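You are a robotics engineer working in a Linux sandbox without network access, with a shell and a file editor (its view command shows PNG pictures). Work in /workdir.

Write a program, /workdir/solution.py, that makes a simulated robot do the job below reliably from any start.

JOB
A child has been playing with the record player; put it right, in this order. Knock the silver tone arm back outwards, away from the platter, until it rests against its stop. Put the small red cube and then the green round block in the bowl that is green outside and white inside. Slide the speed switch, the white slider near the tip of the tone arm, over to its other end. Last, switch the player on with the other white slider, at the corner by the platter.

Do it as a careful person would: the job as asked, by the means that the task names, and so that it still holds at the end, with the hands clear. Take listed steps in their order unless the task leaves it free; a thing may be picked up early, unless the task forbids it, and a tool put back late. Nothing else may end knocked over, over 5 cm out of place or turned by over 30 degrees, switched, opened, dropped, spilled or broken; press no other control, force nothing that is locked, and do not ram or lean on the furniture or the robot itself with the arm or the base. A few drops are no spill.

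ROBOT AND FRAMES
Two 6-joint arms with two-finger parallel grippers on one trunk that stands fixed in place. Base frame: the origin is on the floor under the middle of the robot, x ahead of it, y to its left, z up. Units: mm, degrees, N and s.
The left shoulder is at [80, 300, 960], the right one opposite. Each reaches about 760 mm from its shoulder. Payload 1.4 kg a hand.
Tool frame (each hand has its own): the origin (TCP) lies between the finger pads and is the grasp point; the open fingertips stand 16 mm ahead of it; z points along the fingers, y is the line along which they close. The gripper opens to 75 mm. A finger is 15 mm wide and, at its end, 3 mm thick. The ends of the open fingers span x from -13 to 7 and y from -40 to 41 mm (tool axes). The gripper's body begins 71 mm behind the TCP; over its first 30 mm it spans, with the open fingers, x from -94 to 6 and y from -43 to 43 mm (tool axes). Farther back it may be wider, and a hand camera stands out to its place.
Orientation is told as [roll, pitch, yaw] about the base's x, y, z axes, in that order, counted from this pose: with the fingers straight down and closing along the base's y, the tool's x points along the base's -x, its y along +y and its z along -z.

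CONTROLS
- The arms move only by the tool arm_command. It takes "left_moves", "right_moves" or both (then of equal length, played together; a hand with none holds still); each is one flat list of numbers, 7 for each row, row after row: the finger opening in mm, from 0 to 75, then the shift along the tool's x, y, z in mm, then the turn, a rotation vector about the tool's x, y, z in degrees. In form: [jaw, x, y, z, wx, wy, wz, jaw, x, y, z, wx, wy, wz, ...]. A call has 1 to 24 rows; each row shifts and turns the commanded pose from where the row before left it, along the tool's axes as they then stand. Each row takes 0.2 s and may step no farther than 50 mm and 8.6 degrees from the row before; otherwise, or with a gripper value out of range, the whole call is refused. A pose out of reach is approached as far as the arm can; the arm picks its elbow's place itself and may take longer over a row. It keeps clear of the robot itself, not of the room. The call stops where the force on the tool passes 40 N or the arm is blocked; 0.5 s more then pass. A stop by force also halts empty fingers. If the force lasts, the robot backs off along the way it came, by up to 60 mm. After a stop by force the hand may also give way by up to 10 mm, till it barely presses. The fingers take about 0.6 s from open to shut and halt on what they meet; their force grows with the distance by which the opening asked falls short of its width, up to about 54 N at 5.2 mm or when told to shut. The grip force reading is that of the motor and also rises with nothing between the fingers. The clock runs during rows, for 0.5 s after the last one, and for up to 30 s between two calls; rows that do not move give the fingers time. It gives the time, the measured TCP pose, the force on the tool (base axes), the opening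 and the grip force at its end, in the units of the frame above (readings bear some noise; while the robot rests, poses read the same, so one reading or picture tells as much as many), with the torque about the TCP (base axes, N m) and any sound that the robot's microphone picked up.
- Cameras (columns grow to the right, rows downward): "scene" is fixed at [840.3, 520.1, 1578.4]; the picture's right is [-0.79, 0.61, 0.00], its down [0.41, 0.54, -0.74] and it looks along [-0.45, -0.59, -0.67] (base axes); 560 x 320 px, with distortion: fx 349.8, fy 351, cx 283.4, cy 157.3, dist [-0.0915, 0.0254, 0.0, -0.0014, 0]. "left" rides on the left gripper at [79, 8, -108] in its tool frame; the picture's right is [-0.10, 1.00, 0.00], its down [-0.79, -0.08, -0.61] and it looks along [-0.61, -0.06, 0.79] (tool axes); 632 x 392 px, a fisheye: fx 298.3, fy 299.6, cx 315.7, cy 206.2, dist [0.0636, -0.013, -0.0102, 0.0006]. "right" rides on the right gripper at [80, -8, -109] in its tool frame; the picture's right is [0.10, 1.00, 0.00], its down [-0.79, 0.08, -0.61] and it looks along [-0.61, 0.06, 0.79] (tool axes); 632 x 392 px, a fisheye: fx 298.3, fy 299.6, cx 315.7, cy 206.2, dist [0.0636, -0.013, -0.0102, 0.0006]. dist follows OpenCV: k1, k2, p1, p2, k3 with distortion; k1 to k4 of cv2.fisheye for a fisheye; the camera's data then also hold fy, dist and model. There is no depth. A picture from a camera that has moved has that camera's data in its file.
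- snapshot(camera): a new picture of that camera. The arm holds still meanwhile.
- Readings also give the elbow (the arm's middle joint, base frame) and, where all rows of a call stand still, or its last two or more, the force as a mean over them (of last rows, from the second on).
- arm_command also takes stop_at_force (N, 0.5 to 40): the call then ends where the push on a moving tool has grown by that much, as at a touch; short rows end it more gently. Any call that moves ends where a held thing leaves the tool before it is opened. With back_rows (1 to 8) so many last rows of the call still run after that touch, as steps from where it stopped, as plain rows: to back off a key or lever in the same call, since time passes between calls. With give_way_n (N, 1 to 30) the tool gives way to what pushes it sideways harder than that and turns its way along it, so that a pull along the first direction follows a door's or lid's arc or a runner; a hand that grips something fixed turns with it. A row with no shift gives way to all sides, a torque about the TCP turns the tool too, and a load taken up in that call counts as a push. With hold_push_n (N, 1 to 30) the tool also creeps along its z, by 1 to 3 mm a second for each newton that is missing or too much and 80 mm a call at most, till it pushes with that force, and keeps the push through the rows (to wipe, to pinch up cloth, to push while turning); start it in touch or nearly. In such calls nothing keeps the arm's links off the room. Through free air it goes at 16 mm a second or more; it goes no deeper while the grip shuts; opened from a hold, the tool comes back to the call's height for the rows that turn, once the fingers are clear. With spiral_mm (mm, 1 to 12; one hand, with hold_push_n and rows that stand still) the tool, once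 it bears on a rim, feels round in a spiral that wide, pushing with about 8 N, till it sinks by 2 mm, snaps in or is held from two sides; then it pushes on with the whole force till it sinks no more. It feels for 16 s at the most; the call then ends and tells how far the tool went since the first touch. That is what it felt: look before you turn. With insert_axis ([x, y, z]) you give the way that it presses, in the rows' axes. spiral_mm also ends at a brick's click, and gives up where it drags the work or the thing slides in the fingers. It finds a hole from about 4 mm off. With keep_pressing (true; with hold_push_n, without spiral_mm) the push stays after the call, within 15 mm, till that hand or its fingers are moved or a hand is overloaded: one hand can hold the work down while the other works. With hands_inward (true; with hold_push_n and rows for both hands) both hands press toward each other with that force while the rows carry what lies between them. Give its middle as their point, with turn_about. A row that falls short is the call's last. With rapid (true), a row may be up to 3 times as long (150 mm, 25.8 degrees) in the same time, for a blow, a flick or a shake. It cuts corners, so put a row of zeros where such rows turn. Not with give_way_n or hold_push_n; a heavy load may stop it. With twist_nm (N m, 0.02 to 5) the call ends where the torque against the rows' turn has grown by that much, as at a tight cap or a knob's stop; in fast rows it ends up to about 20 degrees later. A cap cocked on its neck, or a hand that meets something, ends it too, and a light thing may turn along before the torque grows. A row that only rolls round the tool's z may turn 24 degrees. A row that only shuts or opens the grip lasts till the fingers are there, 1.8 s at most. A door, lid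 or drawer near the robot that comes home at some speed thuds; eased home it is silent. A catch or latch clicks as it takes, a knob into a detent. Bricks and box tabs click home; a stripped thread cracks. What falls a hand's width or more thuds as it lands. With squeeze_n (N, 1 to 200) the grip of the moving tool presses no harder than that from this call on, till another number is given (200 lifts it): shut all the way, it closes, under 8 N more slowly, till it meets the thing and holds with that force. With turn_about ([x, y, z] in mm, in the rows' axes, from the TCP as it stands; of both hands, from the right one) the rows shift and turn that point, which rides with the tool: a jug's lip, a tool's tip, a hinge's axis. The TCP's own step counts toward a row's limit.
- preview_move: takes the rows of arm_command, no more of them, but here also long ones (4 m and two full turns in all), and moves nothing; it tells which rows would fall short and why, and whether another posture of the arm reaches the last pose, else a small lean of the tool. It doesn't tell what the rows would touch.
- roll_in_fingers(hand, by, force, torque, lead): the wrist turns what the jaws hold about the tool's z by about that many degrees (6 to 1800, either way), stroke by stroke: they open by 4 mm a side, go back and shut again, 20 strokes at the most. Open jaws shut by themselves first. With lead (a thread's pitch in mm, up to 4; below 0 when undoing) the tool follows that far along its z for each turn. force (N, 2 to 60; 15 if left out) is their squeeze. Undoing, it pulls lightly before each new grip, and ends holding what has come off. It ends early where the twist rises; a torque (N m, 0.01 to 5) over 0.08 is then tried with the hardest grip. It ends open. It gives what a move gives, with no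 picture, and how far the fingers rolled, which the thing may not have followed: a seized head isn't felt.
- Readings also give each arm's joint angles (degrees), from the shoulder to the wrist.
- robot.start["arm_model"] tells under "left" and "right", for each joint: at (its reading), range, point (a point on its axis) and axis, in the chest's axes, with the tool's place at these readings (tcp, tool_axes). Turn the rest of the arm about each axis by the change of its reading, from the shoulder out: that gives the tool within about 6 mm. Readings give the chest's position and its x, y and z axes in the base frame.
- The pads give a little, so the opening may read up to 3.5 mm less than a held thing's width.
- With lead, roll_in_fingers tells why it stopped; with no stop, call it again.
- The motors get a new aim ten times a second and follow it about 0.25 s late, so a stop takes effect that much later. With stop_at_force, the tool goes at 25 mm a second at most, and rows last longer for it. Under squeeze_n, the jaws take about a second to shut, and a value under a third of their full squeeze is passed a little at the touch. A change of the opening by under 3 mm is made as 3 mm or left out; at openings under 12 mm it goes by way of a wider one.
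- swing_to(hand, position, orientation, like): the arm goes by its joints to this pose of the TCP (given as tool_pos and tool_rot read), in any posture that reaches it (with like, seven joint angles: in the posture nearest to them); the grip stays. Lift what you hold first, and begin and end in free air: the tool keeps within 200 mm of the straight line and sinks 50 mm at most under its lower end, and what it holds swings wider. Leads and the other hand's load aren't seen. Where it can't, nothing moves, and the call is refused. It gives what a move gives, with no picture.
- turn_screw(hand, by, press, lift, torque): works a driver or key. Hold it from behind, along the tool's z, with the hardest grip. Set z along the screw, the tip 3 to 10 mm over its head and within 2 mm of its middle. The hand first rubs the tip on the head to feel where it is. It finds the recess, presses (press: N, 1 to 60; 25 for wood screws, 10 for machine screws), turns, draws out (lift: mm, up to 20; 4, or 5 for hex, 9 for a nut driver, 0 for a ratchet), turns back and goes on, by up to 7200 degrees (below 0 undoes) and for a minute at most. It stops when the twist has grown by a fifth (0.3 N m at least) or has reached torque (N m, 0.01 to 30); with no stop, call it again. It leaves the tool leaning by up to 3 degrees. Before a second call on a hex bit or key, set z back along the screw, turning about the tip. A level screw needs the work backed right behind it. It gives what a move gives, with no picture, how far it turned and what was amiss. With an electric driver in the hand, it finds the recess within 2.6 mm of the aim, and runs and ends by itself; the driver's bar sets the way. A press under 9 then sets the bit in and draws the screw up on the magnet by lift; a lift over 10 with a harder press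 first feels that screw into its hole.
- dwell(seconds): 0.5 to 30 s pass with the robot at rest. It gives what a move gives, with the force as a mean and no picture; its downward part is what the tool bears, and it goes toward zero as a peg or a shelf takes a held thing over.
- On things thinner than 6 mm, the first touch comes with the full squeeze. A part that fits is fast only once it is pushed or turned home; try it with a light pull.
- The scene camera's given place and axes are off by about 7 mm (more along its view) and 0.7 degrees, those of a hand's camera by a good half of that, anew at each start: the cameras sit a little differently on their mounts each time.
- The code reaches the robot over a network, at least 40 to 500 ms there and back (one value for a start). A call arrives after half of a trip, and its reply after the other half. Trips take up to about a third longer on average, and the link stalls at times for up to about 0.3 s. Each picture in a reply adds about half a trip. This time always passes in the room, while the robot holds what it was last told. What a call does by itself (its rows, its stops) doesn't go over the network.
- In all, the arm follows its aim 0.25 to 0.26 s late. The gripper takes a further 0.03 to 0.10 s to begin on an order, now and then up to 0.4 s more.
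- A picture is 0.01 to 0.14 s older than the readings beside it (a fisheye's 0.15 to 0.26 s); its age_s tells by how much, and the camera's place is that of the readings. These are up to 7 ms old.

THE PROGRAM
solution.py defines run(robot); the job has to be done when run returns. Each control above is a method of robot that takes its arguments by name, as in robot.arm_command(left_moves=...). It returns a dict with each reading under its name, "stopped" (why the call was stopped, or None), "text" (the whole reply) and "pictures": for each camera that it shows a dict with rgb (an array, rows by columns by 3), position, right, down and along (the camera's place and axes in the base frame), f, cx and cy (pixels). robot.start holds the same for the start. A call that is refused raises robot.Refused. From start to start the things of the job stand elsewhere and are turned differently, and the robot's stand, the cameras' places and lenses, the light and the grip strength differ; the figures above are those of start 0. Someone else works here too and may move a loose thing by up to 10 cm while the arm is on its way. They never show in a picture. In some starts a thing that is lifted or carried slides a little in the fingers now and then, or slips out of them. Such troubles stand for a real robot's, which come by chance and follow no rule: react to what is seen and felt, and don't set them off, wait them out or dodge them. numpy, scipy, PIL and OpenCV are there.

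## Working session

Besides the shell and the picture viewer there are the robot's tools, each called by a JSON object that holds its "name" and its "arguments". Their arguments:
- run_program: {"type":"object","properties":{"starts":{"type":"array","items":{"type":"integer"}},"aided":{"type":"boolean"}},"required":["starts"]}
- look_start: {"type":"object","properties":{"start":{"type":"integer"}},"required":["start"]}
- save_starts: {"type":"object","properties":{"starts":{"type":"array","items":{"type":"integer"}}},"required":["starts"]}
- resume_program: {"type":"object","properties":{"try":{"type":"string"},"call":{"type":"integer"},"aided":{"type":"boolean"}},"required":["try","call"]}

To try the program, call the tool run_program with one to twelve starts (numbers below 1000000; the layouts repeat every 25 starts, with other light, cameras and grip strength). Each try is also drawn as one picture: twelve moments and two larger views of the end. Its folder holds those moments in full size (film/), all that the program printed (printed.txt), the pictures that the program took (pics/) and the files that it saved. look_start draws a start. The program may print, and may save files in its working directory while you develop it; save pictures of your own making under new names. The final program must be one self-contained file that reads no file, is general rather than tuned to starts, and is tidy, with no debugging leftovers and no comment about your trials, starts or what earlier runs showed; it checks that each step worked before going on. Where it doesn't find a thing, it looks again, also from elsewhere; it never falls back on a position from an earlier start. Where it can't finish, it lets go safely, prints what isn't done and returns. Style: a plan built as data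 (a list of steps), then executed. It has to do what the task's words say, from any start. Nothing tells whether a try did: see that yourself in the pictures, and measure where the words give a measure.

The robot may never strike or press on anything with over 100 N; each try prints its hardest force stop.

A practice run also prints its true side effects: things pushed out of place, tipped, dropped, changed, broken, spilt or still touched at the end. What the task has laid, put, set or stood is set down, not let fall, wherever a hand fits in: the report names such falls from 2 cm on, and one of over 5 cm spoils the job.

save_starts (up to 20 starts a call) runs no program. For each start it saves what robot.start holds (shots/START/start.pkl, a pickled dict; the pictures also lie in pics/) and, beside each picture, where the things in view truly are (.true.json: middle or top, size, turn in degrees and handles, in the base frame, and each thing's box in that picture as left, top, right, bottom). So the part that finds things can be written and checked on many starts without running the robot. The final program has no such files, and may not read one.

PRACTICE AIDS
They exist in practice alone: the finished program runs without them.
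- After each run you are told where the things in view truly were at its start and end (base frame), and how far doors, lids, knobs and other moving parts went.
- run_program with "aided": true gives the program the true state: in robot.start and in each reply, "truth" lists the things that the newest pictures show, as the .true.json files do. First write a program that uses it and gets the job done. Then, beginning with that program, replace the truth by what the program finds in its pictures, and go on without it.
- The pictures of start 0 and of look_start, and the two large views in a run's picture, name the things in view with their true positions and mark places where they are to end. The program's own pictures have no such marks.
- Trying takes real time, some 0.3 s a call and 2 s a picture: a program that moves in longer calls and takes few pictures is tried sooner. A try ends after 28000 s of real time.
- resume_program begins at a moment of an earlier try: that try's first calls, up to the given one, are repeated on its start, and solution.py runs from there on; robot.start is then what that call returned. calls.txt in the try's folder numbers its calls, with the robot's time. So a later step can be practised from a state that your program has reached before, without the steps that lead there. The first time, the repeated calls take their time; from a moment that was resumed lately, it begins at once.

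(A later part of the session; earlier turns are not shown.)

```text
Done: slide the speed switch to its other end.
Done: switch the player on.

start 6181: the program ran to its end; ended at 357 s after 140 calls; force stops 0; side effects: none; picture: runs/024_start6181/film.png
truly, at the start (base frame, mm): record player tone arm middle [720.0, -23.0, 896.0], turned to 22.0 degrees (shut 0.0, open 47.0); cube block middle [690.0, 104.0, 898.0], turned -38.0 degrees; cereal bowl middle [563.0, -215.0, 832.0], turned 78.0 degrees; round block middle [766.0, 160.0, 913.0], turned 105.0 degrees; record player speed switch middle [540.0, 1.0, 871.0], slid to 16.0 (shut 0.0, open 16.0); record player power switch middle [536.0, 287.0, 871.0], slid to 0.0 (shut 0.0, open 16.0); cassette recorder record button middle [580.0, -373.0, 856.0], slid to -0.0 (shut 0.0, open 3.0); cassette recorder rewind button middle [580.0, -403.0, 856.0], slid to -0.0 (shut 0.0, open 3.0); cassette recorder play button middle [581.0, -433.0, 856.0], slid to -0.0 (shut 0.0, open 3.0); cassette recorder stop button middle [581.0, -463.0, 856.0], slid to -0.0 (shut 0.0, open 3.0); cassette recorder eject button middle [582.0, -493.0, 856.0], slid to -0.0 (shut 0.0, open 3.0); record player platter middle [678.0, 149.0, 875.0], turned to -0.0 degrees (shut 0.0, open 360.0); cassette recorder middle [686.0, -431.0, 825.0], turned -89.0 degrees; cassette recorder lid middle [700.0, -431.0, 856.0], turned to 0.4 degrees (shut 0.0, open 95.0); record player middle [678.0, 109.0, 843.0], turned -89.0 degrees; sideboard tape top drawer middle [658.0, -329.0, 659.0], slid to 0.0 (shut 0.0, open 350.0)
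truly, at the end (base frame, mm): record player tone arm middle [715.0, -51.0, 896.0], turned to 0.0 degrees (shut 0.0, open 47.0); cube block middle [590.0, -210.0, 826.0], turned -79.0 degrees; cereal bowl middle [563.0, -215.0, 832.0], turned 79.0 degrees; round block middle [554.0, -218.0, 836.0], turned -57.0 degrees; record player speed switch middle [540.0, 17.0, 871.0], slid to 0.0 (shut 0.0, open 16.0); record player power switch middle [536.0, 271.0, 871.0], slid to 16.0 (shut 0.0, open 16.0); cassette recorder record button middle [580.0, -373.0, 856.0], slid to -0.0 (shut 0.0, open 3.0); cassette recorder rewind button middle [580.0, -403.0, 856.0], slid to -0.0 (shut 0.0, open 3.0); cassette recorder play button middle [581.0, -433.0, 856.0], slid to -0.0 (shut 0.0, open 3.0); cassette recorder stop button middle [581.0, -463.0, 856.0], slid to -0.0 (shut 0.0, open 3.0); cassette recorder eject button middle [582.0, -493.0, 856.0], slid to -0.0 (shut 0.0, open 3.0); record player platter middle [678.0, 149.0, 875.0], turned to 2756.5 degrees (shut 0.0, open 360.0); cassette recorder lid middle [700.0, -431.0, 856.0], turned to 0.4 degrees (shut 0.0, open 95.0); cassette recorder middle [686.0, -431.0, 825.0], turned -89.0 degrees; record player middle [678.0, 109.0, 843.0], turned -89.0 degrees; cassette middle [548.0, -608.0, 802.0], turned -84.0 degrees
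truly, parts that move: record player tone arm turns from 0 (shut) to 47 (open) degrees: 22 at the start, -0 to 22 on the way, 0 at the end; record player speed switch slides from 0 (shut) to 16 (open) mm: 16 at the start, -0 to 16 on the way, 0 at the end; record player power switch slides from 0 (shut) to 16 (open) mm: 0 at the start, 0 to 16 on the way, 16 at the end; cassette recorder record button slides from 0 (shut) to 3 (open) mm: -0 at the start, -0 to -0 on the way, -0 at the end; cassette recorder rewind button slides from 0 (shut) to 3 (open) mm: -0 at the start, -0 to -0 on the way, -0 at the end; cassette recorder play button slides from 0 (shut) to 3 (open) mm: -0 at the start, -0 to -0 on the way, -0 at the end; cassette recorder stop button slides from 0 (shut) to 3 (open) mm: -0 at the start, -0 to -0 on the way, -0 at the end; cassette recorder eject button slides from 0 (shut) to 3 (open) mm: -0 at the start, -0 to -0 on the way, -0 at the end
Done: knock the tone arm back to its stop.
Done: put the red cube in the bowl.
Done: put the green round block in the bowl.
Done: slide the speed switch to its other end.
Done: switch the player on.

start 808082: the program ran to its end; ended at 323 s after 126 calls; force stops 0; side effects: none; picture: runs/024_start808082/film.png
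truly, at the start (base frame, mm): record player tone arm middle [751.0, 15.0, 899.0], turned to 22.0 degrees (shut 0.0, open 47.0); cube block middle [767.0, 207.0, 901.0], turned -60.0 degrees; cereal bowl middle [607.0, -191.0, 835.0], turned 119.0 degrees; round block middle [681.0, 280.0, 916.0], turned 9.0 degrees; record player speed switch middle [569.0, 29.0, 875.0], slid to 16.0 (shut 0.0, open 16.0); record player power switch middle [550.0, 314.0, 875.0], slid to 0.0 (shut 0.0, open 16.0); cassette recorder record button middle [629.0, -342.0, 859.0], slid to -0.0 (shut 0.0, open 3.0); cassette recorder rewind button middle [631.0, -372.0, 859.0], slid to -0.0 (shut 0.0, open 3.0); cassette recorder play button middle [633.0, -402.0, 859.0], slid to -0.0 (shut 0.0, open 3.0); cassette recorder stop button middle [635.0, -432.0, 859.0], slid to -0.0 (shut 0.0, open 3.0); cassette recorder eject button middle [637.0, -462.0, 859.0], slid to -0.0 (shut 0.0, open 3.0); record player platter middle [699.0, 184.0, 878.0], turned to -0.0 degrees (shut 0.0, open 360.0); record player middle [702.0, 144.0, 846.0], turned -86.0 degrees; cassette recorder middle [738.0, -395.0, 828.0], turned -86.0 degrees; cassette middle [610.0, -579.0, 805.0], turned -81.0 degrees; cassette recorder lid middle [752.0, -394.0, 859.0], turned to 0.4 degrees (shut 0.0, open 95.0)
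truly, at the end (base frame, mm): record player tone arm middle [747.0, -14.0, 899.0], turned to 0.0 degrees (shut 0.0, open 47.0); cube block middle [620.0, -186.0, 824.0], turned 8.0 degrees; cereal bowl middle [607.0, -191.0, 835.0], turned 119.0 degrees; round block middle [590.0, -196.0, 839.0], turned 48.0 degrees; record player speed switch middle [568.0, 45.0, 875.0], slid to 0.0 (shut 0.0, open 16.0); record player power switch middle [552.0, 298.0, 875.0], slid to 16.0 (shut 0.0, open 16.0); cassette recorder record button middle [629.0, -342.0, 859.0], slid to -0.0 (shut 0.0, open 3.0); cassette recorder rewind button middle [631.0, -372.0, 859.0], slid to -0.0 (shut 0.0, open 3.0); cassette recorder play button middle [633.0, -402.0, 859.0], slid to -0.0 (shut 0.0, open 3.0); cassette recorder stop button middle [635.0, -432.0, 859.0], slid to -0.0 (shut 0.0, open 3.0); cassette recorder eject button middle [637.0, -462.0, 859.0], slid to -0.0 (shut 0.0, open 3.0); record player platter middle [699.0, 184.0, 878.0], turned to 2729.5 degrees (shut 0.0, open 360.0); record player middle [702.0, 144.0, 846.0], turned -86.0 degrees; cassette recorder lid middle [752.0, -394.0, 859.0], turned to 0.4 degrees (shut 0.0, open 95.0); cassette recorder middle [738.0, -395.0, 828.0], turned -86.0 degrees; cassette middle [610.0, -579.0, 805.0], turned -81.0 degrees
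truly, parts that move: record player tone arm turns from 0 (shut) to 47 (open) degrees: 22 at the start, -0 to 22 on the way, 0 at the end; record player speed switch slides from 0 (shut) to 16 (open) mm: 16 at the start, -0 to 16 on the way, 0 at the end; record player power switch slides from 0 (shut) to 16 (open) mm: 0 at the start, 0 to 16 on the way, 16 at the end; cassette recorder record button slides from 0 (shut) to 3 (open) mm: -0 at the start, -0 to -0 on the way, -0 at the end; cassette recorder rewind button slides from 0 (shut) to 3 (open) mm: -0 at the start, -0 to -0 on the way, -0 at the end; cassette recorder play button slides from 0 (shut) to 3 (open) mm: -0 at the start, -0 to -0 on the way, -0 at the end; cassette recorder stop button slides from 0 (shut) to 3 (open) mm: -0 at the start, -0 to -0 on the way, -0 at the end; cassette recorder eject button slides from 0 (shut) to 3 (open) mm: -0 at the start, -0 to -0 on the way, -0 at the end
Done: knock the tone arm back to its stop.
Done: put the red cube in the bowl.
Done: put the green round block in the bowl.
Done: slide the speed switch to its other end.
Done: switch the player on.

start 45558: the program ran to its end; ended at 298 s after 122 calls; force stops 0; side effects: none; picture: runs/024_start45558/film.png
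truly, at the start (base frame, mm): record player tone arm middle [739.0, -12.0, 892.0], turned to 22.0 degrees (shut 0.0, open 47.0); cube block middle [712.0, 103.0, 893.0], turned -82.0 degrees; cereal bowl middle [570.0, -214.0, 827.0], turned -136.0 degrees; round block middle [609.0, 117.0, 908.0], turned 9.0 degrees; record player speed switch middle [558.0, 10.0, 867.0], slid to 16.0 (shut 0.0, open 16.0); record player power switch middle [551.0, 296.0, 867.0], slid to 0.0 (shut 0.0, open 16.0); cassette recorder record button middle [603.0, -363.0, 851.0], slid to -0.0 (shut 0.0, open 3.0); cassette recorder rewind button middle [604.0, -393.0, 851.0], slid to -0.0 (shut 0.0, open 3.0); record player platter middle [694.0, 159.0, 871.0], turned to -0.0 degrees (shut 0.0, open 360.0); cassette recorder middle [709.0, -421.0, 821.0], turned -89.0 degrees; cassette recorder lid middle [724.0, -420.0, 852.0], turned to 0.4 degrees (shut 0.0, open 95.0); record player middle [695.0, 119.0, 838.0], turned -89.0 degrees; cassette middle [574.0, -599.0, 798.0], turned -83.0 degrees; sideboard tape top drawer middle [680.0, -319.0, 655.0], slid to 0.0 (shut 0.0, open 350.0); cassette middle [684.0, -596.0, 798.0], turned -83.0 degrees; vinyl record middle [814.0, -208.0, 794.0], turned -59.0 degrees
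truly, at the end (base frame, mm): record player tone arm middle [734.0, -40.0, 892.0], turned to 0.0 degrees (shut 0.0, open 47.0); cube block middle [585.0, -211.0, 816.0], turned -87.0 degrees; cereal bowl middle [571.0, -214.0, 827.0], turned -136.0 degrees; round block middle [554.0, -216.0, 833.0], turned -35.0 degrees; record player speed switch middle [558.0, 26.0, 867.0], slid to 0.0 (shut 0.0, open 16.0); record player power switch middle [551.0, 280.0, 867.0], slid to 16.0 (shut 0.0, open 16.0); cassette recorder record button middle [603.0, -363.0, 851.0], slid to -0.0 (shut 0.0, open 3.0); cassette recorder rewind button middle [604.0, -393.0, 851.0], slid to -0.0 (shut 0.0, open 3.0); cassette recorder play button middle [604.0, -423.0, 851.0], slid to -0.0 (shut 0.0, open 3.0); cassette recorder stop button middle [605.0, -453.0, 851.0], slid to -0.0 (shut 0.0, open 3.0); cassette recorder eject button middle [606.0, -483.0, 851.0], slid to -0.0 (shut 0.0, open 3.0); record player platter middle [694.0, 159.0, 871.0], turned to 2532.8 degrees (shut 0.0, open 360.0); cassette recorder lid middle [724.0, -420.0, 852.0], turned to 0.4 degrees (shut 0.0, open 95.0); cassette recorder middle [709.0, -421.0, 821.0], turned -89.0 degrees; record player middle [695.0, 119.0, 838.0], turned -89.0 degrees; cassette middle [574.0, -599.0, 798.0], turned -83.0 degrees
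truly, parts that move: record player tone arm turns from 0 (shut) to 47 (open) degrees: 22 at the start, 0 to 22 on the way, 0 at the end; record player speed switch slides from 0 (shut) to 16 (open) mm: 16 at the start, -0 to 16 on the way, 0 at the end; record player power switch slides from 0 (shut) to 16 (open) mm: 0 at the start, 0 to 16 on the way, 16 at the end; cassette recorder record button slides from 0 (shut) to 3 (open) mm: -0 at the start, -0 to -0 on the way, -0 at the end; cassette recorder rewind button slides from 0 (shut) to 3 (open) mm: -0 at the start, -0 to -0 on the way, -0 at the end; record player platter turns from 0 (shut) to 360 (open) degrees: -0 at the start, -0 to 2532.8 on the way, 2532.8 at the end; cassette recorder lid turns from 0 (shut) to 95 (open) degrees: 0.4 at the start, 0.4 to 0.4 on the way, 0.4 at the end; sideboard tape top drawer slides from 0 (shut) to 350 (open) mm: 0 at the start, 0 to 0 on the way, 0 at the end
Done: knock the tone arm back to its stop.
Done: put the red cube in the bowl.
Done: put the green round block in the bowl.
Done: slide the speed switch to its other end.
Done: switch the player on.

start 271834: the program ran to its end; ended at 369 s after 144 calls; force stops 0; side effects: none; picture: runs/024_start271834/film.png
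truly, at the start (base frame, mm): record player tone arm middle [739.0, -24.0, 898.0], turned to 22.0 degrees (shut 0.0, open 47.0); cube block middle [745.0, 154.0, 900.0], turned 172.0 degrees; cereal bowl middle [557.0, -221.0, 834.0], turned -16.0 degrees; round block middle [738.0, 243.0, 915.0], turned -125.0 degrees; record player speed switch middle [560.0, 3.0, 874.0], slid to 16.0 (shut 0.0, open 16.0); record player power switch middle [561.0, 289.0, 874.0], slid to 0.0 (shut 0.0, open 16.0); cassette recorder record button middle [593.0, -371.0, 858.0], slid to -0.0 (shut 0.0, open 3.0); cassette recorder rewind button middle [593.0, -401.0, 858.0], slid to -0.0 (shut 0.0, open 3.0); cassette recorder play button middle [592.0, -431.0, 858.0], slid to -0.0 (shut 0.0, open 3.0); cassette recorder stop button middle [592.0, -461.0, 858.0], slid to -0.0 (shut 0.0, open 3.0); cassette recorder eject button middle [592.0, -491.0, 858.0], slid to -0.0 (shut 0.0, open 3.0); cassette recorder middle [697.0, -432.0, 827.0], turned -90.0 degrees; record player platter middle [700.0, 148.0, 877.0], turned to -0.0 degrees (shut 0.0, open 360.0); cassette recorder lid middle [712.0, -432.0, 858.0], turned to 0.4 degrees (shut 0.0, open 95.0); cassette middle [556.0, -606.0, 804.0], turned -85.0 degrees; sideboard tape top drawer middle [671.0, -329.0, 661.0], slid to 0.0 (shut 0.0, open 350.0)
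truly, at the end (base frame, mm): record player tone arm middle [734.0, -52.0, 898.0], turned to 0.0 degrees (shut 0.0, open 47.0); cube block middle [574.0, -215.0, 823.0], turned 19.0 degrees; cereal bowl middle [560.0, -222.0, 834.0], turned -13.0 degrees; round block middle [542.0, -223.0, 840.0], turned 6.0 degrees; record player speed switch middle [560.0, 19.0, 874.0], slid to 0.0 (shut 0.0, open 16.0); record player power switch middle [561.0, 273.0, 874.0], slid to 16.0 (shut 0.0, open 16.0); cassette recorder record button middle [593.0, -371.0, 858.0], slid to -0.0 (shut 0.0, open 3.0); cassette recorder rewind button middle [593.0, -401.0, 858.0], slid to -0.0 (shut 0.0, open 3.0); cassette recorder play button middle [592.0, -431.0, 858.0], slid to -0.0 (shut 0.0, open 3.0); cassette recorder stop button middle [592.0, -461.0, 858.0], slid to -0.0 (shut 0.0, open 3.0); cassette recorder eject button middle [592.0, -491.0, 858.0], slid to -0.0 (shut 0.0, open 3.0); record player platter middle [700.0, 148.0, 877.0], turned to 2575.3 degrees (shut 0.0, open 360.0); cassette recorder lid middle [712.0, -432.0, 858.0], turned to 0.4 degrees (shut 0.0, open 95.0); cassette recorder middle [697.0, -432.0, 827.0], turned -90.0 degrees; record player middle [700.0, 108.0, 845.0], turned -90.0 degrees; cassette middle [556.0, -606.0, 804.0], turned -85.0 degrees
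truly, parts that move: record player tone arm turns from 0 (shut) to 47 (open) degrees: 22 at the start, -0 to 22 on the way, 0 at the end; record player speed switch slides from 0 (shut) to 16 (open) mm: 16 at the start, -0 to 16 on the way, 0 at the end; record player power switch slides from 0 (shut) to 16 (open) mm: 0 at the start, 0 to 16 on the way, 16 at the end; cassette recorder record button slides from 0 (shut) to 3 (open) mm: -0 at the start, -0 to -0 on the way, -0 at the end; cassette recorder rewind button slides from 0 (shut) to 3 (open) mm: -0 at the start, -0 to -0 on the way, -0 at the end; cassette recorder play button slides from 0 (shut) to 3 (open) mm: -0 at the start, -0 to -0 on the way, -0 at the end; cassette recorder stop button slides from 0 (shut) to 3 (open) mm: -0 at the start, -0 to -0 on the way, -0 at the end; cassette recorder eject button slides from 0 (shut) to 3 (open) mm: -0 at the start, -0 to -0 on the way, -0 at the end
Done: knock the tone arm back to its stop.
Done: put the red cube in the bowl.
Done: put the green round block in the bowl.
Done: slide the speed switch to its other end.
Done: switch the player on.

start 1460: the program ran to its end; ended at 288 s after 109 calls; force stops 0; side effects: none; picture: runs/024_start1460/film.png
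truly, at the start (base frame, mm): record player tone arm middle [701.0, -98.0, 902.0], turned to 22.0 degrees (shut 0.0, open 47.0); cube block middle [670.0, 114.0, 904.0], turned 100.0 degrees; cereal bowl middle [502.0, -264.0, 838.0], turned -88.0 degrees; round block middle [593.0, 45.0, 919.0], turned 15.0 degrees; record player speed switch middle [522.0, -67.0, 878.0], slid to 16.0 (shut 0.0, open 16.0); record player power switch middle [532.0, 219.0, 878.0], slid to 0.0 (shut 0.0, open 16.0); cassette recorder record button middle [545.0, -442.0, 862.0], slid to -0.0 (shut 0.0, open 3.0); cassette recorder rewind button middle [544.0, -472.0, 862.0], slid to -0.0 (shut 0.0, open 3.0); cassette recorder play button middle [543.0, -502.0, 862.0], slid to -0.0 (shut 0.0, open 3.0); cassette recorder stop button middle [542.0, -532.0, 862.0], slid to -0.0 (shut 0.0, open 3.0); cassette recorder eject button middle [541.0, -562.0, 862.0], slid to -0.0 (shut 0.0, open 3.0); cassette recorder middle [648.0, -505.0, 831.0], turned -92.0 degrees; sideboard tape top drawer middle [625.0, -401.0, 665.0], slid to 0.0 (shut 0.0, open 350.0); cassette recorder lid middle [663.0, -506.0, 862.0], turned to 0.4 degrees (shut 0.0, open 95.0); record player platter middle [667.0, 75.0, 881.0], turned to -0.0 degrees (shut 0.0, open 360.0); vinyl record middle [765.0, -299.0, 805.0], turned -62.0 degrees
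truly, at the end (base frame, mm): record player tone arm middle [695.0, -127.0, 902.0], turned to 0.0 degrees (shut 0.0, open 47.0); cube block middle [519.0, -265.0, 827.0], turned 88.0 degrees; cereal bowl middle [502.0, -264.0, 838.0], turned -88.0 degrees; round block middle [488.0, -267.0, 842.0], turned 40.0 degrees; record player speed switch middle [523.0, -51.0, 878.0], slid to 0.0 (shut 0.0, open 16.0); record player power switch middle [531.0, 203.0, 878.0], slid to 16.0 (shut 0.0, open 16.0); cassette recorder record button middle [545.0, -442.0, 862.0], slid to -0.0 (shut 0.0, open 3.0); cassette recorder rewind button middle [544.0, -472.0, 862.0], slid to -0.0 (shut 0.0, open 3.0); cassette recorder play button middle [543.0, -502.0, 862.0], slid to -0.0 (shut 0.0, open 3.0); cassette recorder stop button middle [542.0, -532.0, 862.0], slid to -0.0 (shut 0.0, open 3.0); cassette recorder eject button middle [541.0, -562.0, 862.0], slid to -0.0 (shut 0.0, open 3.0); cassette recorder lid middle [663.0, -506.0, 862.0], turned to 0.4 degrees (shut 0.0, open 95.0); cassette recorder middle [648.0, -505.0, 831.0], turned -92.0 degrees; record player platter middle [667.0, 75.0, 881.0], turned to 2670.3 degrees (shut 0.0, open 360.0); vinyl record middle [765.0, -299.0, 805.0], turned -62.0 degrees; record player middle [666.0, 35.0, 849.0], turned -92.0 degrees
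truly, parts that move: record player tone arm turns from 0 (shut) to 47 (open) degrees: 22 at the start, -0 to 22 on the way, 0 at the end; record player speed switch slides from 0 (shut) to 16 (open) mm: 16 at the start, -0 to 16 on the way, 0 at the end; record player power switch slides from 0 (shut) to 16 (open) mm: 0 at the start, 0 to 16 on the way, 16 at the end; cassette recorder record button slides from 0 (shut) to 3 (open) mm: -0 at the start, -0 to -0 on the way, -0 at the end; cassette recorder rewind button slides from 0 (shut) to 3 (open) mm: -0 at the start, -0 to -0 on the way, -0 at the end; cassette recorder play button slides from 0 (shut) to 3 (open) mm: -0 at the start, -0 to -0 on the way, -0 at the end; cassette recorder stop button slides from 0 (shut) to 3 (open) mm: -0 at the start, -0 to -0 on the way, -0 at the end; cassette recorder eject button slides from 0 (shut) to 3 (open) mm: -0 at the start, -0 to -0 on the way, -0 at the end
Done: knock the tone arm back to its stop.
Done: put the red cube in the bowl.
Done: put the green round block in the bowl.
Done: slide the speed switch to its other end.
Done: switch the player on.

start 999986: the program ran to its end; ended at 338 s after 124 calls; force stops 0; side effects: none; picture: runs/024_start999986/film.png
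truly, at the start (base frame, mm): record player tone arm middle [719.0, -102.0, 904.0], turned to 22.0 degrees (shut 0.0, open 47.0); cube block middle [772.0, 20.0, 905.0], turned -1.0 degrees; cereal bowl middle [550.0, -269.0, 839.0], turned 6.0 degrees; round block middle [700.0, -6.0, 920.0], turned -56.0 degrees; record player speed switch middle [542.0, -59.0, 879.0], slid to 16.0 (shut 0.0, open 16.0); record player power switch middle [570.0, 225.0, 879.0], slid to 0.0 (shut 0.0, open 16.0); cassette recorder record button middle [541.0, -435.0, 863.0], slid to -0.0 (shut 0.0, open 3.0); cassette recorder rewind button middle [538.0, -465.0, 863.0], slid to -0.0 (shut 0.0, open 3.0); cassette recorder play button middle [535.0, -495.0, 863.0], slid to -0.0 (shut 0.0, open 3.0); cassette recorder stop button middle [532.0, -524.0, 863.0], slid to -0.0 (shut 0.0, open 3.0); cassette recorder eject button middle [529.0, -554.0, 863.0], slid to -0.0 (shut 0.0, open 3.0); cassette recorder middle [639.0, -505.0, 833.0], turned -96.0 degrees; cassette recorder lid middle [653.0, -506.0, 864.0], turned to 0.4 degrees (shut 0.0, open 95.0); sideboard tape top drawer middle [623.0, -400.0, 667.0], slid to 0.0 (shut 0.0, open 350.0); record player platter middle [696.0, 72.0, 883.0], turned to -0.0 degrees (shut 0.0, open 360.0); vinyl record middle [769.0, -306.0, 806.0], turned -66.0 degrees
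truly, at the end (base frame, mm): record player tone arm middle [711.0, -130.0, 904.0], turned to 0.0 degrees (shut 0.0, open 47.0); cube block middle [565.0, -268.0, 828.0], turned -178.0 degrees; cereal bowl middle [553.0, -269.0, 839.0], turned 5.0 degrees; round block middle [533.0, -271.0, 843.0], turned 132.0 degrees; record player speed switch middle [544.0, -43.0, 879.0], slid to 0.0 (shut 0.0, open 16.0); record player power switch middle [568.0, 210.0, 879.0], slid to 16.0 (shut 0.0, open 16.0); cassette recorder record button middle [541.0, -435.0, 863.0], slid to -0.0 (shut 0.0, open 3.0); cassette recorder rewind button middle [538.0, -465.0, 863.0], slid to -0.0 (shut 0.0, open 3.0); cassette recorder play button middle [535.0, -495.0, 863.0], slid to -0.0 (shut 0.0, open 3.0); cassette recorder stop button middle [532.0, -524.0, 863.0], slid to -0.0 (shut 0.0, open 3.0); cassette recorder eject button middle [529.0, -554.0, 863.0], slid to -0.0 (shut 0.0, open 3.0); cassette recorder lid middle [653.0, -506.0, 864.0], turned to 0.4 degrees (shut 0.0, open 95.0); cassette recorder middle [639.0, -505.0, 833.0], turned -96.0 degrees; record player platter middle [696.0, 72.0, 883.0], turned to 3091.4 degrees (shut 0.0, open 360.0); vinyl record middle [769.0, -306.0, 806.0], turned -66.0 degrees; record player middle [692.0, 33.0, 850.0], turned -96.0 degrees
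truly, parts that move: record player tone arm turns from 0 (shut) to 47 (open) degrees: 22 at the start, -0 to 22 on the way, 0 at the end; record player speed switch slides from 0 (shut) to 16 (open) mm: 16 at the start, -0 to 16 on the way, 0 at the end; record player power switch slides from 0 (shut) to 16 (open) mm: 0 at the start, 0 to 16 on the way, 16 at the end; cassette recorder record button slides from 0 (shut) to 3 (open) mm: -0 at the start, -0 to -0 on the way, -0 at the end; cassette recorder rewind button slides from 0 (shut) to 3 (open) mm: -0 at the start, -0 to -0 on the way, -0 at the end; cassette recorder play button slides from 0 (shut) to 3 (open) mm: -0 at the start, -0 to -0 on the way, -0 at the end; cassette recorder stop button slides from 0 (shut) to 3 (open) mm: -0 at the start, -0 to -0 on the way, -0 at the end; cassette recorder eject button slides from 0 (shut) to 3 (open) mm: -0 at the start, -0 to -0 on the way, -0 at the end
Done: knock the tone arm back to its stop.
Done: put the red cube in the bowl.
Done: put the green round block in the bowl.
Done: slide the speed switch to its other end.
Done: switch the player on.
```

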